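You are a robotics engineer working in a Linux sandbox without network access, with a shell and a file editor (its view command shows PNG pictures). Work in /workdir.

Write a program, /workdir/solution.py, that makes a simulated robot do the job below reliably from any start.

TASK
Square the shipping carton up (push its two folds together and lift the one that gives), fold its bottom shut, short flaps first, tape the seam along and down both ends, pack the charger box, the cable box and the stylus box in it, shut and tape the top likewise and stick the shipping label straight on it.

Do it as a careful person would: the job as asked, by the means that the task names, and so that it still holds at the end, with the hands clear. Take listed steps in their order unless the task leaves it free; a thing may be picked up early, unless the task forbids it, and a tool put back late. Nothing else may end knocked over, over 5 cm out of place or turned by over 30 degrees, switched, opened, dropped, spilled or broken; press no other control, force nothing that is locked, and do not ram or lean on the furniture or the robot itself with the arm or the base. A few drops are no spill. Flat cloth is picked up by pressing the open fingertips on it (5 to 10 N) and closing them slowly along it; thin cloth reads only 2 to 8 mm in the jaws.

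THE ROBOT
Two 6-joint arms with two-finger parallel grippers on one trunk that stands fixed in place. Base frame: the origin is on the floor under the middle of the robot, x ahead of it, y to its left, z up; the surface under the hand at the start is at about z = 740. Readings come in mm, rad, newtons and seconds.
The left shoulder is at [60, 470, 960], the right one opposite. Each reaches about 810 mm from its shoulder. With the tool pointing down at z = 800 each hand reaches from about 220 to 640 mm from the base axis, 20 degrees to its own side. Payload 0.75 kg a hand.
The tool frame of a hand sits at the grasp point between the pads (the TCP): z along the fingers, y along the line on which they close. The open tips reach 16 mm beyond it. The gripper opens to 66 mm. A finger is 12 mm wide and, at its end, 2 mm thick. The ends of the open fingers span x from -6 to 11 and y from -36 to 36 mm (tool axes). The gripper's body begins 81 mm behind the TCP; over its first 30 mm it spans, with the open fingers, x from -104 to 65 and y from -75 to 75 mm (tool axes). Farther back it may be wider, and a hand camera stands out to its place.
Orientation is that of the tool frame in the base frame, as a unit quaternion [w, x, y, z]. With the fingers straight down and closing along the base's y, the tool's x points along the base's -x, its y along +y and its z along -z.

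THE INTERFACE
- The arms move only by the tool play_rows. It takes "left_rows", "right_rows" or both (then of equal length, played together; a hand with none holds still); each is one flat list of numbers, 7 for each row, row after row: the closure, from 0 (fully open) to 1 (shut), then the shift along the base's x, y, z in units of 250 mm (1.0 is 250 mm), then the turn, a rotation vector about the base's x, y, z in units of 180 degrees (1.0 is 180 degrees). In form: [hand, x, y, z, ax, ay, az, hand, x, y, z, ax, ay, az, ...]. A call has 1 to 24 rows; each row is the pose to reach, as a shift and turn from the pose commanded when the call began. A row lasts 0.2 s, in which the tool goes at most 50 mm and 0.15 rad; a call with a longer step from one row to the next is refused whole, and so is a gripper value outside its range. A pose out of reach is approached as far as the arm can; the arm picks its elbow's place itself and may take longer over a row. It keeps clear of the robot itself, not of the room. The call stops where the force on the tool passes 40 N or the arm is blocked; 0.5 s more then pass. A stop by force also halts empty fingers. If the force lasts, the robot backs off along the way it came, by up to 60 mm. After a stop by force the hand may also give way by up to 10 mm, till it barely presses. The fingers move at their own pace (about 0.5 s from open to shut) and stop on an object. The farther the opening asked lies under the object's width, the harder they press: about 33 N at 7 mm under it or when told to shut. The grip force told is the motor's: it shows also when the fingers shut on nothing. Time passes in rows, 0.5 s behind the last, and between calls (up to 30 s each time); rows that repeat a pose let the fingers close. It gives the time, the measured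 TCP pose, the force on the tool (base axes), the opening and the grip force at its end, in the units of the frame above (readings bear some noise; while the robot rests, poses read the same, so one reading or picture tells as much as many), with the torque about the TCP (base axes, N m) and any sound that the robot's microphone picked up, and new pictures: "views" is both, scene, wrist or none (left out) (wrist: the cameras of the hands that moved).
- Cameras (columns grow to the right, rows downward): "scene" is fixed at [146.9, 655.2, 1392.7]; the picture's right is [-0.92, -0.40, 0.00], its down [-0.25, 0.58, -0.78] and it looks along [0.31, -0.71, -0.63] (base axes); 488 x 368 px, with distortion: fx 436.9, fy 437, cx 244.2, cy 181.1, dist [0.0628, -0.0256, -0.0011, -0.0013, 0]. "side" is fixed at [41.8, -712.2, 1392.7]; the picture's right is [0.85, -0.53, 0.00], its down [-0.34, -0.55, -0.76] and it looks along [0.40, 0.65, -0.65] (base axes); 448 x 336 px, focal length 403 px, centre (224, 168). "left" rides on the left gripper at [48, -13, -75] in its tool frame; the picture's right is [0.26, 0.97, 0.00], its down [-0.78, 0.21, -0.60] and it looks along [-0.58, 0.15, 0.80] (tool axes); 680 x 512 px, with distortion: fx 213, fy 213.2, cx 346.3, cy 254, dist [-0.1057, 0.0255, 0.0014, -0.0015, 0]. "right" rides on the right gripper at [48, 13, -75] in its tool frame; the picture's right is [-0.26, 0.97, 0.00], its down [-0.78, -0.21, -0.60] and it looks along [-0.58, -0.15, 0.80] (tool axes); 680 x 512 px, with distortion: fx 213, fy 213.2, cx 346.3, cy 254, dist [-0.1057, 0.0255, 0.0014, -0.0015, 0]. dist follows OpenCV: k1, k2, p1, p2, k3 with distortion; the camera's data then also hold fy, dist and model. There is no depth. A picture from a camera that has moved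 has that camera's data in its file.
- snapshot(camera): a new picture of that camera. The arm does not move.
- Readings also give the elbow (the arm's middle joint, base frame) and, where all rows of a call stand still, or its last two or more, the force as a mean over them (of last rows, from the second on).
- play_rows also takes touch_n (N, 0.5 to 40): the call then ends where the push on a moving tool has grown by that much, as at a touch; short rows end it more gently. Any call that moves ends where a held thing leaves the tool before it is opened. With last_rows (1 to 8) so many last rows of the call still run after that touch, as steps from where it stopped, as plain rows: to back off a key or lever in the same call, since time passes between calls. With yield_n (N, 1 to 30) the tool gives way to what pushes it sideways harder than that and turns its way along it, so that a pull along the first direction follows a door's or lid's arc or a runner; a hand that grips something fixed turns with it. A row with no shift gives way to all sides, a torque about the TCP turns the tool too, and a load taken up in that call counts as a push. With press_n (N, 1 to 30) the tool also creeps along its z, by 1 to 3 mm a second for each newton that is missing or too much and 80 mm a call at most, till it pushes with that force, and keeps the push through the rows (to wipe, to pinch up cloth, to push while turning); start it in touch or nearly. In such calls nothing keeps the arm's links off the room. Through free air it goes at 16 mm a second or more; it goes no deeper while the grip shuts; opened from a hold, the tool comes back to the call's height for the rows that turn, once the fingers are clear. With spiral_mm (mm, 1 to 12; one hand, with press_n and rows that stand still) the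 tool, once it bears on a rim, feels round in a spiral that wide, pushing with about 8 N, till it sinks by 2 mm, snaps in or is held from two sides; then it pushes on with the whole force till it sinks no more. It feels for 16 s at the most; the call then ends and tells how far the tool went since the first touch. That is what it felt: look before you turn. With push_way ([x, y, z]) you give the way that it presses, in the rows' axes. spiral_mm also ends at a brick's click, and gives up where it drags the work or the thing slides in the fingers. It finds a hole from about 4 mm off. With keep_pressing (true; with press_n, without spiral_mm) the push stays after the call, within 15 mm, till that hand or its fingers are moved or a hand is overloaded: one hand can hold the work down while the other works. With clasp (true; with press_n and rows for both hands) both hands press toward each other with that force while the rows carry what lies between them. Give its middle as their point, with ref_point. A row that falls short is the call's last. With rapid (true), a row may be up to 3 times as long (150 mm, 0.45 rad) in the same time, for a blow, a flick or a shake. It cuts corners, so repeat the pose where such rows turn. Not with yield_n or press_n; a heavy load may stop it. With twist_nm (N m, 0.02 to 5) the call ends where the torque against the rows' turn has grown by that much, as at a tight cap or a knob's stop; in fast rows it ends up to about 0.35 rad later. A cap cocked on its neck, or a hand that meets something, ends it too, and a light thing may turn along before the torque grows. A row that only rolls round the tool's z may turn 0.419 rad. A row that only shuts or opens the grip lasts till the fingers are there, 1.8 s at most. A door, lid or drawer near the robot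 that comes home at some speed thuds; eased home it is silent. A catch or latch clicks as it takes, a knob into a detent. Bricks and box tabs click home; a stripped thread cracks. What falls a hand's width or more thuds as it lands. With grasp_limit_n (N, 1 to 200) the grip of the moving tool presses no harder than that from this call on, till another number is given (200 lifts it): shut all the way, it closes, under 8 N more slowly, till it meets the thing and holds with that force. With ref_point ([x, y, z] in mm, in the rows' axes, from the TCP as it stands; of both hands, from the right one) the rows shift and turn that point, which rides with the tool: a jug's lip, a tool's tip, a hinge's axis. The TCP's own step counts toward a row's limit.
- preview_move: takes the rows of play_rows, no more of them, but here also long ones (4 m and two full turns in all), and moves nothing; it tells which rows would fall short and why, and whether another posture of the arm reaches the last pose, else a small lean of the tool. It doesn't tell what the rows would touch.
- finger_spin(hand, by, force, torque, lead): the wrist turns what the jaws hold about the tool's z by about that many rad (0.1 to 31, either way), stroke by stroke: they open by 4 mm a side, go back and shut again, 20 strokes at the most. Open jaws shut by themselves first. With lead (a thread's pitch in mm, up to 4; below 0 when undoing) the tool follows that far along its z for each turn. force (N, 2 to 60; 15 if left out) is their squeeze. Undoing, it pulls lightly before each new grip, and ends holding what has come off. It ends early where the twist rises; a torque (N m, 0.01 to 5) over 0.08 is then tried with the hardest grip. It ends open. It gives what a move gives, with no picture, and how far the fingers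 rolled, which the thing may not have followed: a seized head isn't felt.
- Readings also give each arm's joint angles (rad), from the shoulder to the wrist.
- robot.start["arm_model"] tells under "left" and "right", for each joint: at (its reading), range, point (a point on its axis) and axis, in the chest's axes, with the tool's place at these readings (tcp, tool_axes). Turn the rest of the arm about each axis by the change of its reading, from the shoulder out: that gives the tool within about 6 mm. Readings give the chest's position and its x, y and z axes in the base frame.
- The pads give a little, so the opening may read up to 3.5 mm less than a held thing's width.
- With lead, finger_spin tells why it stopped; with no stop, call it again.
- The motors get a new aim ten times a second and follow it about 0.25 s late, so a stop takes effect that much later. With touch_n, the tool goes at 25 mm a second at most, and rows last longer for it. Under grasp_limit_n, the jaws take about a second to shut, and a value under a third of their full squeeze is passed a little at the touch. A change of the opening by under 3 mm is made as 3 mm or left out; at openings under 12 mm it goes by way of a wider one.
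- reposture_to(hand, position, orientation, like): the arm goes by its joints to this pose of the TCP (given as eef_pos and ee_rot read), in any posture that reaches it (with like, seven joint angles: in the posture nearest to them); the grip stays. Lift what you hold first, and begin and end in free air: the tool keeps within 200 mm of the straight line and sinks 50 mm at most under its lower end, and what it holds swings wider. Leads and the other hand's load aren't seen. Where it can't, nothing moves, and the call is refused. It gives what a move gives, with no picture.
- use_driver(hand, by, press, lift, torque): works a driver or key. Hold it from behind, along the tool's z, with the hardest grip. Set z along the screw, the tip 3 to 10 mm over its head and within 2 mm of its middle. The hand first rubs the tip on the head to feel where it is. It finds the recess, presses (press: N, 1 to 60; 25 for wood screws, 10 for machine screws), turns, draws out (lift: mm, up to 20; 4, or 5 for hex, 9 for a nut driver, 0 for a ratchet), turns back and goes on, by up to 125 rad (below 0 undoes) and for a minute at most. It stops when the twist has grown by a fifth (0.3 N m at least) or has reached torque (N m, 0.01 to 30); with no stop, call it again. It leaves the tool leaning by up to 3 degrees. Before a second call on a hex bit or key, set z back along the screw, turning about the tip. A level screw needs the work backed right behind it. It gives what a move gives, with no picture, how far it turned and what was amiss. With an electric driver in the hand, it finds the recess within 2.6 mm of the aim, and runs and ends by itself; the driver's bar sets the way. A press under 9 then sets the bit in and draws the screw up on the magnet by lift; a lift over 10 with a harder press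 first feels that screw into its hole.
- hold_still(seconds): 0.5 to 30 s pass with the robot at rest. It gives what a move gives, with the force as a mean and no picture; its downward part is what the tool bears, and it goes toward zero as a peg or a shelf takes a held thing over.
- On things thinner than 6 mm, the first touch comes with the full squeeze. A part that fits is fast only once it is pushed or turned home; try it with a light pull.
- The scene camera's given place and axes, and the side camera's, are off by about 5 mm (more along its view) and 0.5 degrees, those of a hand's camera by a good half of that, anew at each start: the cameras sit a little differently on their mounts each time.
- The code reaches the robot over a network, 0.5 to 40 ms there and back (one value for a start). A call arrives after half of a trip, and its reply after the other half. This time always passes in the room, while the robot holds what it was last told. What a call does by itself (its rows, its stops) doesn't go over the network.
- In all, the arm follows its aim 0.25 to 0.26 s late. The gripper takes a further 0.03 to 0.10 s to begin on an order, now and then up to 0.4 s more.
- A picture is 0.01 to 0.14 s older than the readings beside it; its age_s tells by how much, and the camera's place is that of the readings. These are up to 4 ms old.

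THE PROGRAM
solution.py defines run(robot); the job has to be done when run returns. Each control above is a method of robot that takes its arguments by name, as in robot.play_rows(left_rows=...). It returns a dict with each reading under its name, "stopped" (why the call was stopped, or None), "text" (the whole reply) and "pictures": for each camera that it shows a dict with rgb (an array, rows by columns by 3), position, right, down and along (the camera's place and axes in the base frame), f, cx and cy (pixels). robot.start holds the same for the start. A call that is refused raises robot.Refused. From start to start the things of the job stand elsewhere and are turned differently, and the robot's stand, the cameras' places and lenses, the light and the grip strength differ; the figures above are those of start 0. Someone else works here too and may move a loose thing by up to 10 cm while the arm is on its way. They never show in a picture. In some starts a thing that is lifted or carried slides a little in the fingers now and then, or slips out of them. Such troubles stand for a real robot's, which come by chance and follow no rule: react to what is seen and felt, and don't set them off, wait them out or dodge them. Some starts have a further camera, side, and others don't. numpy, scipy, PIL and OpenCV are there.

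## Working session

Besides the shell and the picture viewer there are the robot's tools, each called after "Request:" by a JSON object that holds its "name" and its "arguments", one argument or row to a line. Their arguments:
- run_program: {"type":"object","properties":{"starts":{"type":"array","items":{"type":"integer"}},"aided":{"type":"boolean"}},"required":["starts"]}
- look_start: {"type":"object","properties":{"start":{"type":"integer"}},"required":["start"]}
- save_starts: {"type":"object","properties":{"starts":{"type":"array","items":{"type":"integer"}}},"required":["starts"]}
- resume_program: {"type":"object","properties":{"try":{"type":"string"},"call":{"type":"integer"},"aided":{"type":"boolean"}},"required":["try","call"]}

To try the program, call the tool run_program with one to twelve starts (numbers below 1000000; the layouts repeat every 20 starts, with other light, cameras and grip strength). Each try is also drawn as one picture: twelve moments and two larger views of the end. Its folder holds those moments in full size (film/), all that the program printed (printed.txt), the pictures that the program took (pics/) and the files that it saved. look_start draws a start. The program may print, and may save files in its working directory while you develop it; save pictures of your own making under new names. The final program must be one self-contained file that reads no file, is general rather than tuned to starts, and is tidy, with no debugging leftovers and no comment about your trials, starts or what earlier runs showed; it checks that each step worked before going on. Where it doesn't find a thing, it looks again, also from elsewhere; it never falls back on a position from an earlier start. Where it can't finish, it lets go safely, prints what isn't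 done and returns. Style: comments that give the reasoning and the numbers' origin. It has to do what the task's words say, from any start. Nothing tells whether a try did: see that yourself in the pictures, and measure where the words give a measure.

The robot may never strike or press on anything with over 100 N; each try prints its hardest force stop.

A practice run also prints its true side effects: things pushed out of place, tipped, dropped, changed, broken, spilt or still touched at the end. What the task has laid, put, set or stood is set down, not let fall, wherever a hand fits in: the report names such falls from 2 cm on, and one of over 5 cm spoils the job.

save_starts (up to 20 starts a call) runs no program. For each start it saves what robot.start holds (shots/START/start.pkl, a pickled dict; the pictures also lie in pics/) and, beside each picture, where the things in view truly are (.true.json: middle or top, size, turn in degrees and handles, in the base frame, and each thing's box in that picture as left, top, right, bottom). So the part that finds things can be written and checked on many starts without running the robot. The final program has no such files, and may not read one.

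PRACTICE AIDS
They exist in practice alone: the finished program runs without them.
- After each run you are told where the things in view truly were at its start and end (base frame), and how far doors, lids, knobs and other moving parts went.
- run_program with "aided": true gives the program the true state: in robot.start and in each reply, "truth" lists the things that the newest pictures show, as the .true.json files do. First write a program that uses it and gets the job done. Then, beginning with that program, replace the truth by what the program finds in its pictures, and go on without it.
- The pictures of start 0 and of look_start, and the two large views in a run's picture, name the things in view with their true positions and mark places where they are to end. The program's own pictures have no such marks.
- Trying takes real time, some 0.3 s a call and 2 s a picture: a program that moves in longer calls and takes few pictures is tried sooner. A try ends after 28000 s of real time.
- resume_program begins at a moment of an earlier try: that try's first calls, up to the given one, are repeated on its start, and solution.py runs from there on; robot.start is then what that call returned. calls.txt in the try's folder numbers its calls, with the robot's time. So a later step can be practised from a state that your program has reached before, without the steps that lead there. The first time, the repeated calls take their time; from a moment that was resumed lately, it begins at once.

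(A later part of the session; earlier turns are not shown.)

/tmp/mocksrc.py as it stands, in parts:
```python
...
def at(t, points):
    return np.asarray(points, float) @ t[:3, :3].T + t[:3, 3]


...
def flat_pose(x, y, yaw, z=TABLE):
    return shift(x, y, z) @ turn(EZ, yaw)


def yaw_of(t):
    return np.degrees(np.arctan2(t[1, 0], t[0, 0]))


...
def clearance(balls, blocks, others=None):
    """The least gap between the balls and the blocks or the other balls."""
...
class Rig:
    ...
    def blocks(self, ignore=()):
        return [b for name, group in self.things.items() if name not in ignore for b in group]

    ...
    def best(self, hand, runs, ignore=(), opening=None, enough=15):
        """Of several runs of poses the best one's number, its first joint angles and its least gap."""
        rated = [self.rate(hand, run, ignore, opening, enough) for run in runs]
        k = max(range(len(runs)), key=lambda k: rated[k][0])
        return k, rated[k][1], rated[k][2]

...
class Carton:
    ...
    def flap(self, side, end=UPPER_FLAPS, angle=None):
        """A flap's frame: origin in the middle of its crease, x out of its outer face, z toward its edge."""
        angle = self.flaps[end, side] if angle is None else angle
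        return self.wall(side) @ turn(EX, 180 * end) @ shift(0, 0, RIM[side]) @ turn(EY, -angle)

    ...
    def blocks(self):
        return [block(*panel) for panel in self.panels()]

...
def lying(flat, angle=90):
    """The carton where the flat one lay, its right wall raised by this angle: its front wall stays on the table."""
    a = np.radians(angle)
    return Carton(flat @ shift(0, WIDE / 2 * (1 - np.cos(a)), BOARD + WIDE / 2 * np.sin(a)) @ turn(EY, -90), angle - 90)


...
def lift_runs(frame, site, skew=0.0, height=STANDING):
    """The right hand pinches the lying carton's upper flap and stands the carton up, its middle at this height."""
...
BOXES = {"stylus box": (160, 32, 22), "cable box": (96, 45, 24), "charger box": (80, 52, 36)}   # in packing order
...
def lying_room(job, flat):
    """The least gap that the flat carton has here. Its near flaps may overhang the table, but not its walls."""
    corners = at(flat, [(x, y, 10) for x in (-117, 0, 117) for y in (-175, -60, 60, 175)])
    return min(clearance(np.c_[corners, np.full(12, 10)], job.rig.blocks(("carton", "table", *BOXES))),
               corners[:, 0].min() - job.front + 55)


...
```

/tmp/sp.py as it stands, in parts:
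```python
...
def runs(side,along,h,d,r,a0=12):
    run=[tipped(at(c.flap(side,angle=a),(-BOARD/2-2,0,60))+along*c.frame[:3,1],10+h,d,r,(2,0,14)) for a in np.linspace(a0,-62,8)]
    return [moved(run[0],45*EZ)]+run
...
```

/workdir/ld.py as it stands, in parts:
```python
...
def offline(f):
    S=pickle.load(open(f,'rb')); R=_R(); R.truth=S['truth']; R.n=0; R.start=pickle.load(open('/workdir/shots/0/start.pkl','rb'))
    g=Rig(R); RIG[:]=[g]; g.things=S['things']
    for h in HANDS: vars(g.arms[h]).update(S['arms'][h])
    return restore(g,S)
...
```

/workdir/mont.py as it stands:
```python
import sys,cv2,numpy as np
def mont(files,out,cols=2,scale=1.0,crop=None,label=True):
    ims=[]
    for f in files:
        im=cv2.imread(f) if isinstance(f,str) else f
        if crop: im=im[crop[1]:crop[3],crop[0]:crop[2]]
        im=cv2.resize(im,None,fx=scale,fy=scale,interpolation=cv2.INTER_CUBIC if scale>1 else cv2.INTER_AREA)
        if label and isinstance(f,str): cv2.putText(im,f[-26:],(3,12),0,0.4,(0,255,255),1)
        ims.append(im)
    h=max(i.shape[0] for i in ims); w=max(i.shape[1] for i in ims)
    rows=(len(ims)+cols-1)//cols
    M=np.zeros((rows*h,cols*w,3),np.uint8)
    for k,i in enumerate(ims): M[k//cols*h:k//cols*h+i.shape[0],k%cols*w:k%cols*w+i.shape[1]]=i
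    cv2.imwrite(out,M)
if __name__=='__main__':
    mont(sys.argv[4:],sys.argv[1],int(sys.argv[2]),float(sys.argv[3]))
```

```bash
cd /workdir; for d in runs/088_start[13468]; do echo $d; sed -n '/== 3/,$p' $d/out.txt | grep -E "half|pushed|sight_carton|STOP" | cut -c1-170 | tail -7; done
```

```text
runs/088_start1
#201 sight_carton [ 390. -211.  866.] y11 err [-5  3  0  0  0  0] skew -1 (-0) [ 2 58  0 58] ([ 0 56  0 56])
#215 sight_carton [ 391. -222.  866.] y11 err [-5  3  0  0  0  0] skew -1 (-1) [ 2 58  0 91] ([ 0 56  0 91])
  #223 STOP stopped in row 1 (right hand): the held thing left the tool; the commanded pose is now the measured one
#232 sight_carton [ 390. -213.  866.] y11 err [-6  3  0  0  0  0] skew -2 (-2) [ 2 92  0 91] ([ 0 92  0 91])
#244 pushed l e[-7 -5 -3] F[-3 -1  4] r e[4 1 7] F[ 5  0 11] C [ 381 -230  866] [0 0 5] skew -3 [[90, 92, 1, 91], [5, 0, 0, 0]] mf1
#249 pushed l e[ 3 -6 16] F[  5 -16   2] r e[ 0  1 -2] F[2 0 3] C [ 390 -231  866] [0 0 4] skew -3 [[51, 92, 90, 91], [2, 0, 0, 0]] mf1
#258 sight_carton [ 382. -229.  866.] y4 err [-5  3  0  0  0  0] skew -3 (-3) [52 92 51 92] ([51 92 51 91])
runs/088_start3
  #241 STOP stopped in row 1 (right hand): the held thing left the tool; the commanded pose is now the measured one
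#250 sight_carton [ 399. -220.  866.] y11 err [-3 -1  0  0  0  0] skew 0 (0) [-13  58   3  92] ([-16  56   0  91])
  #257 STOP stopped in row 1 (right hand): the held thing left the tool; the commanded pose is now the measured one
#266 sight_carton [ 398. -209.  866.] y12 err [-3 -2  0  0  0  0] skew -1 (-1) [-13  92   3  92] ([-16  91   0  91])
#276 pushed l e[-8 -4 -1] F[-4  0  4] r e[6 0 6] F[15  2 10] C [ 388 -212  866] [0 0 9] skew 1 [[90, 91, 2, 91], [2, 0, 7, 0]] mf1
#281 pushed l e[ 1 -7 18] F[  2 -10  12] r e[ 3 -1 -1] F[12  4 -5] C [ 402 -213  866] [ 0  0 12] skew -3 [[51, 91, 90, 91], [1, 0, 1, 0]] mf1
#290 sight_carton [ 397. -214.  866.] y12 err [-3 -2  0  0  0  0] skew -3 (-3) [53 92 52 90] ([51 91 51 91])
runs/088_start4
#275 sight_carton [ 379. -216.  866.] y9 err [1 4 0 0 0 0] skew -3 (-3) [ 3 91 50 90] ([ 1 91 51 91])
  #283 STOP stopped in row 13 (right hand): the force on the tool passed its limit at 40 N (the readings are from after the stop); the commanded pose is now the measured 
#298 sight_carton [ 384. -230.  866.] y0 err [1 3 0 0 0 0] skew -2 (-2) [ 3 90 51 91] ([ 1 91 51 91])
#316 sight_carton [ 387. -213.  866.] y11 err [1 4 0 0 0 0] skew 0 (0) [ 3 90 50 90] ([ 1 91 51 91])
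#322 pushed l e[-8 -2 -6] F[-4  9  3] r e[3 3 9] F[ 7  1 12] C [ 376 -225  866] [ 0  0 10] skew -3 [[90, 91, 51, 91], [6, 0, 5, 0]] mf1
#327 pushed l e[ 2 -2 11] F[ 2 -8  9] r e[0 1 2] F[3 1 4] C [ 384 -224  866] [0 0 8] skew -2 [[51, 91, 90, 91], [2, 0, 4, 0]] mf1
#336 sight_carton [ 384. -221.  866.] y9 err [1 4 0 0 0 1] skew -3 (-2) [51 90 52 91] ([51 91 53 91])
runs/088_start6
#250 sight_carton [ 400. -213.  866.] y10 err [-3  6  0  0  0  0] skew -1 (-2) [-1 58  2 58] ([-1 56  0 57])
#264 sight_carton [ 401. -223.  866.] y11 err [-2  6  0  0  0  1] skew -2 (-2) [-1 57  1 94] ([-1 56  0 93])
  #270 STOP stopped in row 1 (right hand): the held thing left the tool; the commanded pose is now the measured one
#279 sight_carton [ 399. -212.  866.] y12 err [-2  6  0  0  0  1] skew -2 (-3) [-1 93  1 93] ([-1 93  0 93])
#291 pushed l e[-10  -5   2] F[-4  8  3] r e[ 3  1 10] F[14  4  6] C [ 385 -227  866] [0 0 5] skew 1 [[90, 91, 1, 93], [4, 0, 0, 0]] mf1
#296 pushed l e[ 3 -5 21] F[ 0 -9 11] r e[ 1  0 -2] F[-5 -2  2] C [ 399 -227  866] [0 0 9] skew -3 [[51, 91, 90, 93], [3, 0, 0, 0]] mf1
#305 sight_carton [ 396. -222.  866.] y9 err [-3  5  0  0  0  0] skew -2 (-3) [50 91 53 96] ([51 91 52 93])
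runs/088_start8
#207 pushed l e[ 4 -2  9] F[ 5 -6  8] r e[1 0 3] F[ 3 -1  8] C [ 383 -208  866] [ 0  0 11] skew 1 [[1, 101, 0, 99], [0, 0, 0, 0]] mf1
#215 sight_carton [ 387. -212.  866.] y11 err [ 3 -4  0  0  0  0] skew 1 (1) [ 2 58  0 58] ([ 1 56  0 56])
#229 sight_carton [ 386. -223.  866.] y12 err [ 3 -3  0  0  0  0] skew -0 (-0) [ 1 58  0 92] ([ 1 56  0 92])
#243 sight_carton [ 385. -212.  866.] y12 err [ 3 -4  0  0  0  0] skew -0 (-1) [ 2 91  2 92] ([ 1 91  0 91])
#255 pushed l e[-7 -4  0] F[-3 -3  4] r e[3 1 6] F[14  4  3] C [ 371 -216  866] [0 0 8] skew 1 [[90, 90, 1, 91], [6, 0, 1, 0]] mf1
#260 pushed l e[ 3 -4 21] F[  3 -12  12] r e[ 3 -1 -1] F[2 2 4] C [ 381 -216  866] [ 0  0 10] skew -1 [[51, 90, 90, 91], [3, 0, 1, 0]] mf1
#269 sight_carton [ 382. -221.  866.] y10 err [ 3 -4  0  0  0  0] skew -1 (-1) [52 92 53 93] ([51 91 52 91])
```

```bash
cd /workdir
cat mk20; for i in $(seq 0 19); do grep -h "^site" /tmp/mock$i.txt | head -1 | sed "s/^/$i /" | cut -c1-140; done; grep -H -E "^site|pushed \[|lifted \[" runs/08[789]_start*/out.txt | cut -c1-150 | sed 's/runs.//; s/.out.txt//'
```

```text
#!/bin/bash
cd /workdir; export OMP_NUM_THREADS=1 OPENBLAS_NUM_THREADS=1
python3 mock.py 0 1 2 3 4 5 6 7 8 9 > /tmp/m1.txt 2>&1 & sleep 1; python3 mock.py 10 11 12 13 14 15 16 17 18 19 > /tmp/m2.txt 2>&1; wait; cat /tmp/m1.txt /tmp/m2.txt | cut -c1-250
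0 site [ 385. -212.] flat [ 372.4 -184. ] -2.0000000000000027 place [ 372.4 -184. ] -2.0000000000000027 7.926875817990663
1 site [ 385. -212.] flat [ 319.7 -298. ] -1.0000000000000016 place [ 319.7 -298. ] -1.0000000000000016 7.926875817990663
2 site [ 385. -212.] flat [ 383.2 -283.8] 3.999999999999993 place [ 380. -290.] -10.0 2.489679611175312
3 site [ 398. -212.] flat [ 427.9 -250. ] -19.0 place [ 430. -270.] -10.0 3.1512515286049965
4 site [ 385. -212.] flat [ 375. -249.] 0.0 place [ 350. -270.] 0.0 2.7655004008987234
5 site [ 385. -212.] flat [ 462.9 -249.1] 22.999999999999993 place [ 462.9 -249.1] 22.999999999999993 18.4551292773793
6 site [ 401. -212.] flat [ 475. -349.] 0.0 place [ 450. -310.] 10.0 4.0
7 site [ 385. -212.] flat [ 427.2 -343.5] 14.999999999999996 place [ 340. -350.] -10.0 5.0988291965253865
8 site [ 385. -212.] flat [ 348.3 -228.1] 25.0 place [ 340. -290.] -10.0 -5.5115636321284
9 site [ 385. -212.] flat [ 336.3 -312.6] -6.000000000000009 place [ 320. -330.] -10.0 1.1815579108416792
10 site [ 385. -212.] flat [ 465.5 -224.1] 37.000000000000014 place [ 465.5 -224.1] 37.000000000000014 10.345153064852411
11 site [ 385. -212.] flat [ 315.4 -314.4] 12.000000000000004 place [ 320. -310.] 0.0 2.2994141620655455
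12 site [ 385. -212.] flat [ 442.2 -330.9] -10.000000000000002 place [ 390. -310.] -10.0 7.926875817990663
13 site [ 385. -212.] flat [ 425. -249.] 0.0 place [ 400. -270.] 0.0 2.765500400898734
14 site [ 385. -212.] flat [ 421.4 -165. ] -2.0000000000000027 place [ 410. -170.] -10.0 2.0786937421603113
15 site [ 385. -212.] flat [ 372.1 -329.4] -18.0 place [ 330. -330.] -10.0 5.567336490462488
16 site [ 404. -212.] flat [ 484.7 -350.3] -7.999999999999998 place [ 450. -310.] 0.0 16.768294967237587
17 site [ 404. -212.] flat [ 475. -349.] 0.0 place [ 400. -330.] 0.0 4.8433902107306395
18 site [ 401. -212.] flat [ 475. -249.] 0.0 place [ 450. -270.] 0.0 2.7655004008987625
19 site [ 385. -212.] flat [ 401. -206.] 0.0 place [ 370. -230.] 0.0 6.669771912825624
087_start1:site [ 385. -212.] flat [ 314.6 -297. ] -1.411169007734246 place [ 314.6 -297. ] -1.411169007734246 8.060834034575919
087_start1:site [ 385. -212.] flat [ 314.9 -313.8] -2.1332332877254214 place [ 400. -350.] 0.0 -0.05325257732425115
087_start1:site [ 385. -212.] flat [ 314.8 -313.8] -1.9938977306163614 place [ 400. -350.] 0.0 -0.05325257732425115
087_start1:   pushed [  -4.3 -185.     7.9] up 7.7 apart 369.4
087_start1:   lifted [   2.3 -171.4   66.4] apart 362.4
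087_start2:site [ 385. -212.] flat [ 387.7 -285.8] 4.0438166430029305 place [ 360. -270.] 0.0 6.950945767000299
087_start2:   pushed [  -1.  -186.5    9.7] up 10.5 apart 370.4
087_start2:   lifted [   3.7 -174.1   64.2] apart 363.9
087_start3:site [ 398. -212.] flat [ 424.8 -253.8] -18.883259762666103 place [ 420. -250.] 0.0 10.652617999394892
087_start3:site [ 398. -212.] flat [ 420. -250.] 0.0 place [ 420. -250.] 0.0 10.652617999394892
087_start3:   pushed [  -0.4 -177.6    9.2] up 5.5 apart 372.3
087_start3:   lifted [   1.9 -169.3   61. ] apart 370.5
087_start3:   pushed [  -3.7 -175.9    9.9] up 9.8 apart 372.0
087_start3:   lifted [  -0.2 -169.8   60.9] apart 371.2
087_start3:   pushed [   1.6 -175.5    6.5] up 0.0 apart 371.8
087_start3:   lifted [   1.3 -168.4   58.6] apart 368.8
087_start4:site [ 385. -212.] flat [ 377.4 -246.8] 0.37755225421222405 place [ 360. -250.] 10.0 8.060834034576033
087_start4:site [ 385. -212.] flat [ 360. -250.] 10.0 place [ 360. -250.] 10.0 8.060834034576033
087_start4:site [ 385. -212.] flat [ 360. -250.] 10.0 place [ 360. -250.] 10.0 8.060834034576033
087_start4:site [ 385. -212.] flat [ 360. -250.] 10.0 place [ 360. -250.] 10.0 8.060834034576033
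087_start5:site [ 385. -212.] flat [ 461.5 -258.3] 21.876882833099316 place [ 460. -230.] 10.0 6.425288492723624
087_start5:site [ 385. -212.] flat [ 464.8 -247.8] 14.85112081252551 place [ 420. -170.] 10.0 -0.6674396450114433
087_start5:site [ 385. -212.] flat [ 465.  -247.8] 15.18736820035139 place [ 420. -170.] 10.0 -0.6674396450114433
087_start5:site [ 385. -212.] flat [ 465.2 -247.6] 15.132556705275245 place [ 420. -170.] 10.0 -0.6674396450114433
087_start6:site [ 401. -212.] flat [ 473.5 -344.4] 0.8710154697788993 place [ 400. -330.] 0.0 7.926875817990776
087_start6:site [ 401. -212.] flat [ 400. -330.] 0.0 place [ 400. -330.] 0.0 7.926875817990776
087_start6:site [ 401. -212.] flat [ 400. -330.] 0.0 place [ 400. -330.] 0.0 7.926875817990776
087_start6:site [ 401. -212.] flat [ 400. -330.] 0.0 place [ 400. -330.] 0.0 7.926875817990776
087_start7:site [ 385. -212.] flat [ 429.7 -342.1] 15.22284690208328 place [ 360. -350.] -10.0 7.525154580133453
087_start7:site [ 385. -212.] flat [ 360. -350.] -10.0 place [ 360. -350.] -10.0 7.525154580133453
087_start7:site [ 385. -212.] flat [ 364.4 -348.9] -10.545782492063436 place [ 360. -350.] -10.0 7.525154580133453
087_start7:site [ 385. -212.] flat [ 360. -350.] -10.0 place [ 360. -350.] -10.0 7.525154580133453
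087_start8:site [ 385. -212.] flat [ 352.2 -233.2] 24.57537042598748 place [ 320. -270.] 0.0 4.0
087_start8:site [ 385. -212.] flat [ 320. -270.] 0.0 place [ 320. -270.] 0.0 4.0
087_start8:site [ 385. -212.] flat [ 320. -270.] 0.0 place [ 320. -270.] 0.0 4.0
087_start8:site [ 385. -212.] flat [ 320. -270.] 0.0 place [ 320. -270.] 0.0 4.0
088_start1:site [ 385. -212.] flat [ 313.8 -296.7] -1.2907051726356533 place [ 313.8 -296.7] -1.2907051726356533 8.060834034575805
088_start1:   pushed [   2.7 -184.5    6.4] up 0.0 apart 366.9 inward 17
088_start1:   lifted [   4.8 -172.    64.4] apart 359.9 inward 10
088_start3:site [ 398. -212.] flat [ 424.8 -253.6] -18.880404464408574 place [ 410. -270.] -10.0 8.223840044602131
088_start3:   pushed [   1.6 -179.4    6. ] up 0.0 apart 370.0 inward 27
088_start3:   lifted [   3.2 -166.3   62.7] apart 363.6 inward 20
088_start4:site [ 385. -212.] flat [ 377.3 -246.6] 0.3845366548791812 place [ 370. -250.] -10.0 3.1809494819339648
088_start4:   pushed [  -4.3 -172.     8.7] up 9.9 apart 371.7 inward 32
088_start4:   lifted [   3.  -159.9   61.4] apart 365.4 inward 25
088_start5:site [ 385. -212.] flat [ 461.7 -258. ] 21.92458057291434 place [ 460. -230.] 21.92458057291434 8.710513721351028
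088_start5:   pushed [   3.5 -147.9   11. ] up 0.0 apart 327.8 inward 52
088_start5:   pushed [  -0.1 -143.1   11.5] up 8.7 apart 324.2 inward 52
088_start5:   pushed [  -8.9 -187.5    7. ] up 13.9 apart 371.3 inward 27
088_start5:   lifted [  -0.2 -174.9   66.5] apart 364.6 inward 20
088_start6:site [ 401. -212.] flat [ 474.3 -344.8] 0.7930670215080955 place [ 400. -330.] 0.0 4.654388378513282
088_start6:   pushed [  -4.2 -187.    11.4] up 12.9 apart 370.1 inward 17
088_start6:   lifted [   5.8 -181.7   68.1] apart 371.1 inward 20
088_start6:   pushed [  -4.3 -173.8   12.8] up 13.5 apart 369.4 inward 32
088_start6:   lifted [   2.7 -161.3   66.1] apart 362.1 inward 25
088_start8:site [ 385. -212.] flat [ 352.3 -233.2] 24.588856168696356 place [ 340. -290.] -10.0 -2.1086355255809472
088_start8:   pushed [  -0.8 -181.9    9.5] up 7.4 apart 371.7 inward 17
088_start8:   lifted [   3.1 -169.    62.3] apart 364.9 inward 10
089_start10:site [ 385. -212.] flat [ 474.  -225.1] 36.51751461923891 place [ 474.  -225.1] 36.51751461923891 14.211124651567957
089_start10:   pushed [  -1.6 -191.2   13.7] up -0.5 apart 370.6 inward 12
089_start10:   lifted [  -2.4 -185.    71.1] apart 370.4 inward 10
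089_start10:   pushed [  -4.7 -192.8   13.7] up -2.5 apart 370.8 inward 17
089_start10:   lifted [  -5.4 -187.    71.8] apart 371.3 inward 15
089_start10:   pushed [   0.9 -146.6   22.5] up 1.5 apart 325.5 inward 42
089_start10:site [ 385. -212.] flat [ 477.5 -232.3] 35.35247877368084 place [ 470. -270.] 35.35247877368084 -3.3440058357214477
089_start10:   pushed [  -3.1 -191.4   11.8] up -0.5 apart 370.7 inward 12
089_start10:   lifted [  -1.9 -173.9   62.8] apart 358.3 inward 5
089_start10:site [ 385. -212.] flat [ 444.3 -234.4] 27.809562904306866 place [ 440. -290.] 27.809562904306866 -4.739579314869036
089_start10:site [ 385. -212.] flat [ 440. -290.] 27.573885541538388 place [ 440. -290.] 27.573885541538385 -4.031799435703202
089_start15:site [ 385. -212.] flat [ 368.  -329.3] -18.12084972079107 place [ 330. -330.] -10.0 2.475874472149737
089_start15:   pushed [   5.2 -174.8   14.6] up -0.5 apart 369.1 inward 27
089_start15:   lifted [   1.7 -160.8   67.5] apart 363.4 inward 20
089_start4:site [ 385. -212.] flat [ 377.4 -246.9] 0.3659591479021081 place [ 370. -250.] -10.0 2.982374182842779
089_start4:   pushed [  -0.6 -179.     7. ] up -0.5 apart 372.0 inward 22
089_start4:   lifted [   1.9 -164.3   64.8] apart 364.8 inward 15
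089_start5:site [ 385. -212.] flat [ 461.4 -257. ] 21.980537342632275 place [ 460. -230.] 21.980537342632275 8.661697510095308
089_start5:   pushed [  -1.6 -191.7   15.4] up -0.5 apart 371.5 inward 22
089_start5:   lifted [   0.6 -184.    74.9] apart 371.1 inward 25
089_start5:   pushed [  -1.5 -189.6   13.7] up -2.5 apart 370.2 inward 27
089_start5:   lifted [  -0.1 -162.1   65.5] apart 348.1 inward 20
089_start5:   pushed [  -1.4 -191.1   19.5] up 1.5 apart 370.5 inward 27
089_start5:   lifted [  -0.8 -177.6   69.7] apart 363.2 inward 20
```

```bash
cd /workdir && for s in 10 5; do sed -n '/== 1/,/== 2/p' runs/089_start$s/out.txt | grep -v -E "approach|share" | cut -c1-175 | sed 's/ b:.*//' | head -42; echo; done
```

```text
== 1 squaring the carton
site [ 385. -212.] flat [ 474.  -225.1] 36.51751461923891 place [ 474.  -225.1] 36.51751461923891 14.211124651567957
   carry left stylus box (0, 1) 0 merits 15 15 [380. 260.]
#72 sight_box err -10 3 0.1 (160, 32, 22)
#75 sight_box err -12 2 -0.2 (160, 32, 22)
   carry right cable box (30, -1) 25 merits -11 13 [340.   0.]
#90 sight_box err 8 5 -0.4 (96, 45, 24)
#95 sight_box err 9 4 -0.4 (96, 45, 24)
   carry left cable box (0, -1) 0 merits 15 11 [440. 200.]
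#110 sight_box err 8 0 -0.1 (96, 45, 24)
#115 sight_box err 8 0 -0.3 (96, 45, 24)
#132 sight_flat err 6 -5 -0.4
   flat [ 474.1 -224.9] 36.6
   ready [  -0.2 -202.8    8.5]
#143  l[362 -63 752] e[ 1 -3  6] F[-3  7 11] w0 r[ 585 -368  778] e[ 0 -1  0] F[19  1 -5] w66 C [ 421 -165  742] y-53 t0 wall 2,2?
   pushed [  -1.6 -191.2   13.7] up -0.5 apart 370.6 inward 12
#146  l[366 -70 752] e[-1 -3  6] F[-11  16  16] w0 r[ 577 -359  783] e[  9 -14   2] F[31 -6 -5] w66 C [ 425 -170  742] y-54 t0 wall 3,2?
   lifted [  -2.4 -185.    71.1] apart 370.4 inward 10
#149 23 l[366 -71 752] e[ 0 -3  6] F[-10  14  13] w0 r[ 574 -357  842] e[ 10 -18   6] F[31 -6 -2] w66 C [ 424 -170  758] y-55 t9 wall 4,2?
   ready [  -0.4 -200.7    3.6]
#154  l[362 -62 752] e[ 1 -2  6] F[ 4 -6 -6] w0 r[ 584 -367  774] e[-1  1 -3] F[19  1 -6] w66 C [ 424 -168  742] y-54 t0 wall 2,2?
   pushed [  -4.7 -192.8   13.7] up -2.5 apart 370.8 inward 17
#158  l[367 -71 752] e[ 0 -4  6] F[-12  18  16] w0 r[ 575 -362  783] e[ 10 -21   3] F[31 -8 -6] w66 C [ 424 -172  744] y-55 t1 wall 2,2?
   lifted [  -5.4 -187.    71.8] apart 371.3 inward 15
#161 23 l[367 -72 752] e[ 0 -4  6] F[-11  16  15] w0 r[ 573 -360  843] e[ 12 -25   6] F[30 -9 -1] w66 C [ 423 -172  761] y-55 t10 wall 2,2?
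   ready [   0.3 -204.4   14.1]
#166  l[362 -63 752] e[ 1 -3  6] F[ 4 -8 -7] w0 r[ 586 -369  784] e[ 2 -2  4] F[24  0 -6] w66 C [ 424 -170  742] y-54 t0 wall 2,2?
   pushed [   0.9 -146.6   22.5] up 1.5 apart 325.5 inward 42
#175  l[367 -71 752] e[ 0 -3  6] F[-6 11 12] w0 r[ 553 -323  792] e[ 2 -2  4] F[23  3 -5] w66 C [ 425 -172  742] y-54 t0 wall 2,2?
Trouble with squaring the carton: the fold does not give.
#176 TROUBLE Failed('the fold does not give') work_at:2386 square:2343 open_up:1657
#176  l[363 -64 752] e[ 2 -5  6] F[  6 -11  -8] w0 r[ 586 -370  793] e[ 1 -3  4] F[-26  -1   3] w66 C [ 425 -172  742] y-54 t0 wall 2,2?
#190 sight_carton [ 478. -232.  746.] y35 err [8 1 0 0 0 0] skew -88 (-88) [ 1  0  4 -2] ([ 0  0  0 -2])
site [ 385. -212.] flat [ 477.5 -232.3] 35.35247877368084 place [ 470. -270.] 35.35247877368084 -3.3440058357214477
#196 sight_flat err 6 -6 -0.6
   flat [ 477.4 -233.5] 35.4
  #208 SLID shipping carton [426.0, -171.0, 742.0] -54.0 -> [422.0, -202.0, 742.0] -55.0 since 207
#215 sight_flat err 5 -5 -0.4
   flat [ 471.  -270.9] 35.6
   ready [  -0.8 -201.6    7.7]
#224  l[ 364 -109  752] e[ 3 -5  6] F[-4  7  9] w0 r[ 578 -415  777] e[-1  0 -1] F[16  0 -4] w66 C [ 421 -211  742] y-55 t0 wall 2,2?
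   pushed [  -3.1 -191.4   11.8] up -0.5 apart 370.7 inward 12

== 1 squaring the carton
site [ 385. -212.] flat [ 461.4 -257. ] 21.980537342632275 place [ 460. -230.] 21.980537342632275 8.661697510095308
   carry left stylus box (0, -1) 0 merits 15 15 [360. 260.]
#71 sight_box err 9 2 -1.6 (160, 32, 22)
  #72 SLID stylus box [314.0, 58.0, 751.0] -107.0 -> [299.0, -29.0, 751.0] -106.0 since 71
#76 sight_box err -4 -1 -0.9 (160, 32, 22)
#113 find_box err 6 -0 -1.0 (160, 32, 22)
   carry left charger box (10, -1) 0 merits 14 15 [360. 260.]
#116 sight_box err -2 8 -1.3 (80, 52, 36)
#118 sight_box err -2 7 -1.3 (80, 52, 36)
   carry left stylus box (0, -1) 0 merits 14 16 [360. 340.]
#130 sight_box err 9 1 -1.8 (160, 32, 22)
#135 sight_box err 8 1 -1.7 (160, 32, 22)
#152 sight_flat err -4 -6 -0.9
   flat [ 461.9 -256.7] 22.1
  #161 SLID shipping carton [435.0, -180.0, 742.0] -67.0 -> [437.0, -159.0, 742.0] -68.0 since 160
#168 sight_flat err -3 -5 -0.3
   flat [ 458.1 -226.7] 21.7
   ready [   0.7 -202.2    9.3]
#177  l[393 -43 751] e[ 2 -4  4] F[-6  7 10] w0 r[ 529 -393  779] e[1 0 1] F[13  0 -6] w66 C [ 431 -151  742] y-68 t0 wall 2,2?
   pushed [  -1.6 -191.7   15.4] up -0.5 apart 371.5 inward 22
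#182  l[397 -49 751] e[ 2 -1  5] F[-11  18  13] w0 r[ 523 -383  785] e[  9 -26   2] F[ 22 -15  -5] w66 C [ 434 -157  744] y-68 t1 wall 2,2?
   lifted [   0.6 -184.    74.9] apart 371.1 inward 25
#186 23 l[397 -49 751] e[ 2 -1  5] F[-10  18  14] w0 r[ 523 -378  846] e[ 13 -31   7] F[ 22 -17  -1] w66 C [ 433 -154  762] y-68 t10 wall 2,2?
   ready [  -0.2 -202.1    6.6]
#190  l[393 -41 751] e[ 2 -2  5] F[  8 -10  -6] w0 r[ 528 -393  776] e[0 0 0] F[12  0 -7] w66 C [ 430 -148  742] y-68 t0 wall 2,2?
   pushed [  -1.5 -189.6   13.7] up -2.5 apart 370.2 inward 27
#196  l[397 -48 751] e[2 0 5] F[-10  17  13] w0 r[ 522 -381  783] e[ 10 -28   1] F[ 22 -15  -6] w66 C [ 433 -155  744] y-68 t1 wall 2,2?
   lifted [  -0.1 -162.1   65.5] apart 348.1 inward 20
#198 23 l[397 -48 751] e[2 0 5] F[-7 11 10] w0 r[ 515 -358  837] e[ 3 -7 -1] F[-2 -2 -7] w66 C [ 432 -154  766] y-69 t13 wall 2,2?
   ready [  -0.6 -202.4   10.3]
#200  l[392 -41 751] e[ 1 -3  5] F[  8 -10  -6] w0 r[ 528 -393  780] e[ 0 -1  0] F[ 9  0 -6] w66 C [ 429 -149  742] y-68 t0 wall 2,2?
   pushed [  -1.4 -191.1   19.5] up 1.5 apart 370.5 inward 27
#206  l[396 -50 751] e[ 2 -2  5] F[-11  19  14] w0 r[ 523 -382  789] e[ 10 -29   3] F[ 22 -15  -4] w66 C [ 432 -158  742] y-69 t0 wall 5,2?
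   lifted [  -0.8 -177.6   69.7] apart 363.2 inward 20
#208 23 l[396 -50 751] e[ 2 -2  5] F[-11  18  13] w0 r[ 520 -372  841] e[  8 -21   3] F[  0 -10  -4] w66 C [ 432 -158  742] y-69 t0 wall 25,2?
#209 90 l[396 -48 751] e[ 1 -1  4] F[2 1 2] w0 r[ 478 -259  932] e[ 11 -20   7] F[ 19 -11   5] w66 C [ 433 -158  743] y-68 t1 wall 88,2?
#210 down l[395 -48 751] e[ 1 -1  4] F[ 4 -2  0] w0 r[ 470 -244  921] e[ 4 -8  4] F[ 4 -4  9] w66 C [ 449 -202  748] y-69 t3 wall 116,2?
#211 free l[382 -16 770] e[-1  1 -3] F[ 7 -8 -8] w0 r[ 467 -239  919] e[ 1 -3  2] F[4 0 6] w66 C [ 448 -202  742] y-68 t0 wall 115,2?
  #213 SLID shipping carton [448.0, -202.0, 742.0] -68.0 -> [433.0, -156.0, 742.0] -68.0 since 212
#214 134 l[ 310  368 1112] e[-1  1 -2] F[ 6 -3  2] w0 r[ 432 -140  882] e[ 5 -2  5] F[-7 -7  6] w66 C [ 433 -155  742] y-68 t0 wall 135,2?
#221 sight_carton [ 437. -175.  818.] y21 err [-1 -6  0  0  0 -1] skew -9 (-9) [ 0 -1  5  0] ([0 0 0 0])
```

```bash
cd /workdir && cat ld.py | head -60; ls runs/089_start10; sed -n '/== 1/,$p' runs/089_start10/out.txt | grep -v -E "approach|share" | cut -c1-175 | sed 's/ b:.*//' | tail -n +42 | head -30
```

```text
import glob,pickle,json,os
for f in sorted(glob.glob("/workdir/src/*.py")): exec(compile(open(f).read(),f,"exec"))
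from mont import mont
np.set_printoptions(precision=2,suppress=True,linewidth=200)
def last(k=1): return sorted(glob.glob('runs/*'))[-k]
def rpose(r,h):
    w,x,y,z=r[h+'_ee_rot']; return pose(r[h+'_eef_pos'],Rotation.from_quat([x,y,z,w]).as_matrix())
def q6(r,h): return np.array(r[h+'_joint angles'])[[0,1,3,4,5,6]]
def things(s):
    T={}
    for f in glob.glob(f'shots/{s}/pics/*.true.json'):
        for t in json.load(open(f))['things']: T[t['name']]=t
    return T
def load(D): return pickle.load(open(D+'/log.pkl','rb'))
def plane(v,T,u0,u1,v0,v1,s=2,grid=20,gain=1.0):
    "picture of the plane z=0 of frame T; columns = T's x, rows = T's y"
    X,Y=np.meshgrid(np.arange(u0,u1,1/s),np.arange(v0,v1,1/s)); P=at(T,np.dstack([X,Y,0*X]))
    im=np.clip(v.sample(v.rgb,v.project(P))*gain,0,255).astype(np.uint8)[:,:,::-1].copy()
    if grid:
        for x in range(-1000,1000,grid):
            if u0<x<u1: im[::3,int((x-u0)*s)]=(0,255,255); cv2.putText(im,str(x),(int((x-u0)*s)+1,10),0,.33,(0,0,255),1)
            if v0<x<v1: im[int((x-v0)*s),::3]=(0,255,255); cv2.putText(im,str(x),(0,int((x-v0)*s)-1),0,.33,(0,0,255),1)
    return im
def views(f):
    out=[]
    for d in pickle.load(open(f,'rb')):
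        v=View.__new__(View); vars(v).update(d); out.append(v)
    return out
def bgr(v): return np.clip(v.rgb,0,255).astype(np.uint8)[:,:,::-1].copy()
exec(open('/workdir/exp/h.py').read().replace('precision=1','precision=1'))
class _R: pass
def replay(D,n):
    "Rig-like state at reply n of run D"
    L=load(D); R=_R(); R.truth={}; R.n=n
    for d in L[:n]:
        for t in d.get('truth') or []: R.truth[t['name']]=dict(t,n=d['n'])
        if 'left_eef_pos' in d: R.start=dict(d,pictures={})
    g=Rig(R); RIG[:]=[g]
    for h in HANDS: g.arms[h].error=L[n-1]['err'][h]
    return g
exec(open('/workdir/exp/go.py').read())
def offline(f):
    S=pickle.load(open(f,'rb')); R=_R(); R.truth=S['truth']; R.n=0; R.start=pickle.load(open('/workdir/shots/0/start.pkl','rb'))
    g=Rig(R); RIG[:]=[g]; g.things=S['things']
    for h in HANDS: vars(g.arms[h]).update(S['arms'][h])
    return restore(g,S)
def records(D,kind=None):
    out=[]
    with open(D+'/data.pkl','rb') as f:
        while True:
            try: r=pickle.load(f)
            except EOFError: return out
            if kind is None or r['kind']==kind: out.append(r)
def rviews(r):
    out=[]
    for d in r['views']:
        v=View.__new__(View); vars(v).update(d); v.rgb=cv2.imdecode(d['png'],1).astype(np.float32); v.free=cv2.imdecode(d['fpng'],0); v.prepare(); out.append(v)
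    return out
def rjob(r):
    R=_R(); R.truth=r['truth']; R.n=r['n']; R.start=pickle.load(open('/workdir/shots/0/start.pkl','rb'))
calls.txt
data.pkl
film
film.png
log.pkl
out.txt
pics
printed.txt
solution.py
state_69.pkl
   pushed [  -3.1 -191.4   11.8] up -0.5 apart 370.7 inward 12
#227  l[ 366 -115  751] e[-1 -3  6] F[-10  16  12] w0 r[ 570 -408  781] e[  7 -15   0] F[29 -9 -6] w66 C [ 424 -215  744] y-55 t1 wall 2,2?
   lifted [  -1.9 -173.9   62.8] apart 358.3 inward 5
#229 23 l[ 366 -115  752] e[-1 -3  6] F[-6  9  9] w0 r[ 563 -396  834] e[ 1 -5 -1] F[-5 -2 -5] w66 C [ 423 -214  763] y-55 t11 wall 2,2?
#230 90 l[ 365 -114  752] e[-1 -3  6] F[ 4 -6 -2] w0 r[ 496 -305  938] e[ 13 -25  13] F[ 27 -16  12] w66 C [ 410 -201  805] y-56 t35 wall 2,2?
#231 down l[ 365 -113  752] e[-1 -3  6] F[1 0 2] w0 r[ 499 -306  934] e[ 18 -28  17] F[ 27 -18  21] w66 C [ 410 -200  804] y-56 t35 wall 2,2?
#232 free l[343 -83 757] e[ -4   2 -14] F[  8 -10 -14] w0 r[ 485 -283  922] e[ 4 -5  5] F[ 6 -4  5] w66 C [ 392 -171  804] y-55 t31 wall 2,2?
  #233 STOP stopped in row 4 (left hand): the force on the tool passed its limit at 40 N (the readings are from after the stop); the commanded pose is now the measured one
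Trouble with squaring the carton: the left arm did not get through.
#233 TROUBLE Failed('the left arm did not get through') work_at:2386 square:2343 open_up:1664 park:813 travel:492
#233  l[351 -58 772] e[0 0 0] F[-5  8  3] w0 r[ 484 -280  921] e[0 0 0] F[2 0 0] w66 C [ 396 -152  797] y-58 t30 wall 2,2?
#248 sight_carton [ 444. -234.  746.] y28 err [9 1 0 0 0 0] skew -88 (-88) [1 0 4 1] ([0 0 0 1])
site [ 385. -212.] flat [ 444.3 -234.4] 27.809562904306866 place [ 440. -290.] 27.809562904306866 -4.739579314869036
#254 sight_flat err 8 -5 -0.0
   flat [ 444.3 -235.8] 28.0
  #265 SLID shipping carton [401.0, -169.0, 742.0] -62.0 -> [401.0, -213.0, 742.0] -62.0 since 264
#272 sight_flat err 7 -5 0.2
   flat [ 441.  -289.3] 28.2
#293 sight_flat err 6 -5 0.2
   flat [ 440.9 -288.4] 28.2
#313 sight_flat err 7 -5 0.3
   flat [ 440.5 -290. ] 28.3
#330 sight_flat err 7 -6 0.2
   flat [ 440.7 -289.2] 28.2
#345 sight_flat err 6 -5 -0.0
   flat [ 441.1 -288.6] 28.0
#363 sight_flat err 7 -5 -0.1
   flat [ 441.8 -288.2] 27.9
#383 sight_flat err 7 -5 -0.1
   flat [ 443.6 -287.3] 27.9
```

View /workdir/runs/089_start10/film.png

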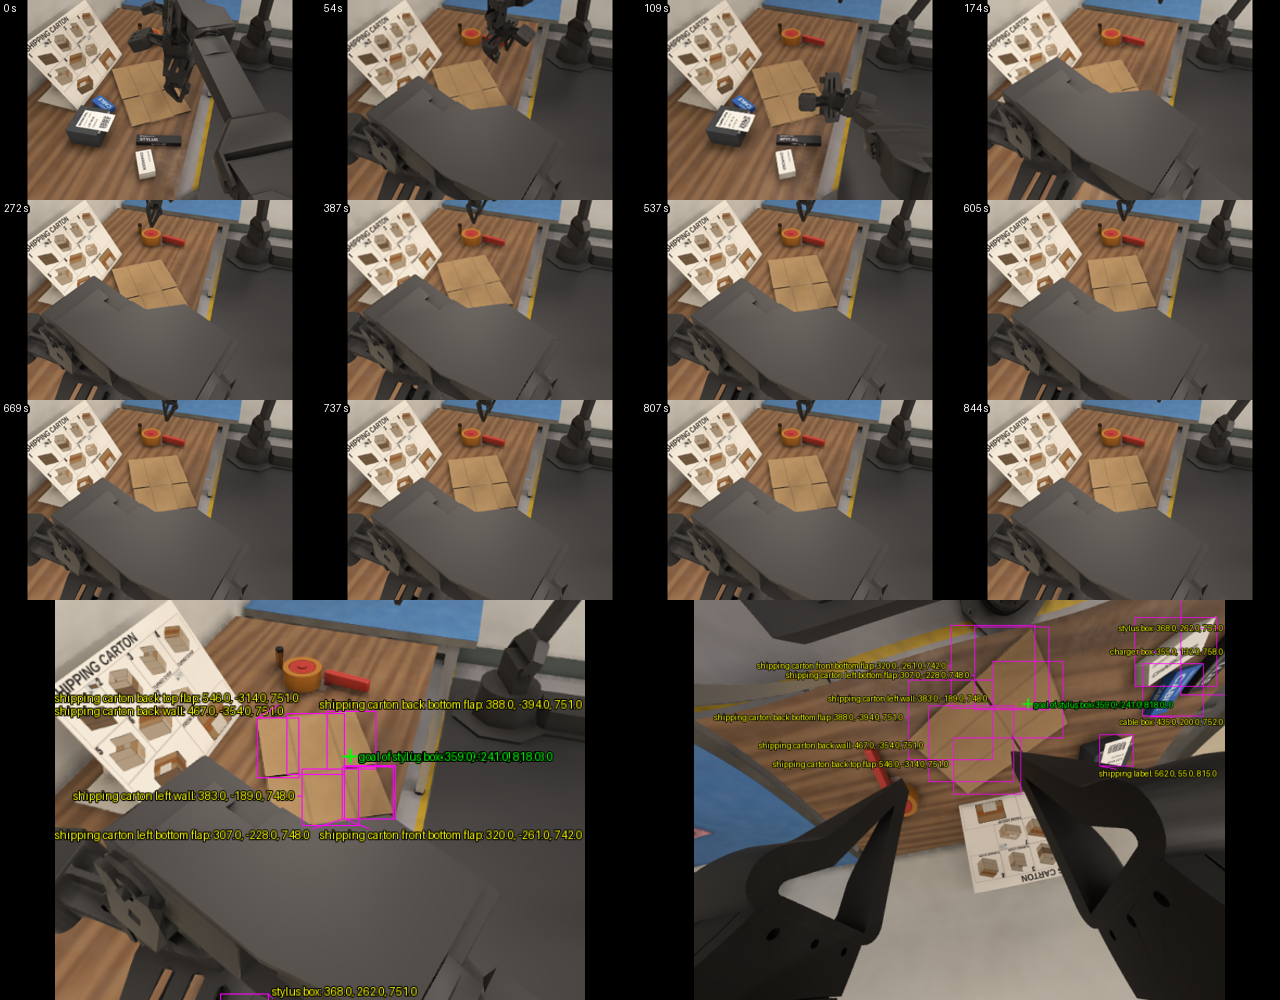

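```bash
cd /workdir && cat > /tmp/t4.py <<'E'
import sys; sys.path.insert(0,'/workdir')
from ld import *
job=offline(sys.argv[1]); rig=job.rig
job.site=flat_pose(max(385, job.front + 110), -212, 10)
print('front',job.front,'gun',job.gun[:2,3],yaw_of(job.gun),'label',job.label[:2,3],'flat',job.flat[:2,3],yaw_of(job.flat))
skip=("carton","table","arm",*BOXES)
for yaw in (-10,0,10,20,30,37):
  print('yaw',yaw)
  for y in range(-290,-130,30):
    o='%d '%y
    for x in range(340,500,30):
        flat=flat_pose(x,y,yaw)
        swing = at(flat, [(x, y, z) for x in (-117, 117) for y in (-35, 100, 185, 280) for z in (60, 110, 150)])
        r=[lying_room(job,flat),clearance(np.c_[swing, np.full(len(swing), 10)], rig.blocks(skip))]+[rig.best(h,runs(flat),skip,op)[2] for h,runs,op in (("left", pin_runs, 0), ("right", scoop_runs, 66),("right", lambda f: lift_runs(lying(f).frame, job.site, -8), 24))]
        k=int(np.argmin(r)); o+=' %d:%s%4.0f'%(x,'YWLSU'[k],max(r[k],-99))
    print(o)
E
time python3 /tmp/t4.py runs/089_start10/state_69.pkl
```

```text
front 252.0 gun [ 547.3 -609.2] -8.552798083075896 label [566.2  52.6] flat [ 474.  -225.1] 36.51751461923891
yaw -10
-290  340:Y  -3 370:U   8 400:U   9 430:L  16 460:L -99 490:L -99
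-260  340:Y  -3 370:W  -5 400:W -13 430:W -10 460:L -12 490:L -99
-230  340:Y  -3 370:W  -8 400:W -25 430:W -25 460:W -25 490:L -19
-200  340:Y  -3 370:W -11 400:W -25 430:W -25 460:W -25 490:L -19
-170  340:Y  -3 370:W -14 400:W -25 430:W -25 460:W -25 490:L -19
-140  340:Y  -3 370:W  -4 400:W -21 430:W -25 460:W -25 490:W -25
yaw 0
-290  340:U   8 370:U   8 400:U   8 430:W  -9 460:W  -7 490:W  -4
-260  340:U   8 370:U   8 400:W   4 430:W -21 460:W -25 490:W -25
-230  340:U   8 370:U   8 400:W   4 430:W -24 460:W -25 490:W -25
-200  340:U   8 370:U   8 400:W   3 430:W -25 460:W -25 490:W -25
-170  340:U   8 370:U   8 400:W   1 430:W -20 460:W -25 490:W -25
-140  340:U   8 370:U   8 400:W   4 430:W -23 460:W -25 490:W -25
yaw 10
-290  340:W  -9 370:U   8 400:U   8 430:U  11 460:W   1 490:W -25
-260  340:W  -9 370:U   8 400:U   8 430:W  10 460:W  -2 490:W -25
-230  340:W  -9 370:U   8 400:U   8 430:W   8 460:W  -5 490:W -25
-200  340:W  -9 370:U   8 400:U   8 430:W   6 460:W -15 490:W -25
-170  340:W  -9 370:U   8 400:U   8 430:W   4 460:Y -19 490:W -25
-140  340:W  -9 370:U   8 400:U   8 430:W   4 460:W -21 490:W -25
yaw 20
-290  340:Y -27 370:W -15 400:U   7 430:U   8 460:S  11 490:W   6
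-260  340:Y -27 370:W -15 400:U   6 430:U   8 460:U  17 490:W   5
-230  340:Y -27 370:W -15 400:U   8 430:U  10 460:U  17 490:W  -4
-200  340:Y -27 370:W -15 400:U   8 430:U  10 460:W   5 490:Y -12
-170  340:Y -27 370:W -15 400:U   8 430:U  10 460:W   4 490:Y -15
-140  340:Y -27 370:W -15 400:U   8 430:U  10 460:W  -7 490:Y -18
yaw 30
-290  340:Y -46 370:U -34 400:U -34 430:U -16 460:U  11 490:Y   7
-260  340:Y -46 370:Y -16 400:W -15 430:U -16 460:U  11 490:Y   7
-230  340:Y -46 370:Y -16 400:W -15 430:W   4 460:U  11 490:Y   8
-200  340:Y -46 370:Y -16 400:W -15 430:W   4 460:U  10 490:Y   8
-170  340:Y -46 370:Y -16 400:W -15 430:W   4 460:U  19 490:W   5
-140  340:Y -46 370:Y -16 400:W -15 430:W   4 460:W   5 490:W -14
yaw 37
-290  340:U -68 370:U -42 400:U -18 430:W -15 460:W  13 490:S -99
-260  340:Y -56 370:U -42 400:U -17 430:W -15 460:W  13 490:S -99
-230  340:Y -56 370:Y -26 400:U -17 430:W -15 460:W  13 490:S -99
-200  340:Y -56 370:Y -26 400:W -15 430:W -15 460:W  13 490:S -99
-170  340:Y -56 370:Y -26 400:W -15 430:W -15 460:W  13 490:S -99
-140  340:Y -56 370:Y -26 400:W -15 430:W -15 460:W  13 490:S -99
real	0m35.796s
user	0m35.585s
sys	0m0.133s
```

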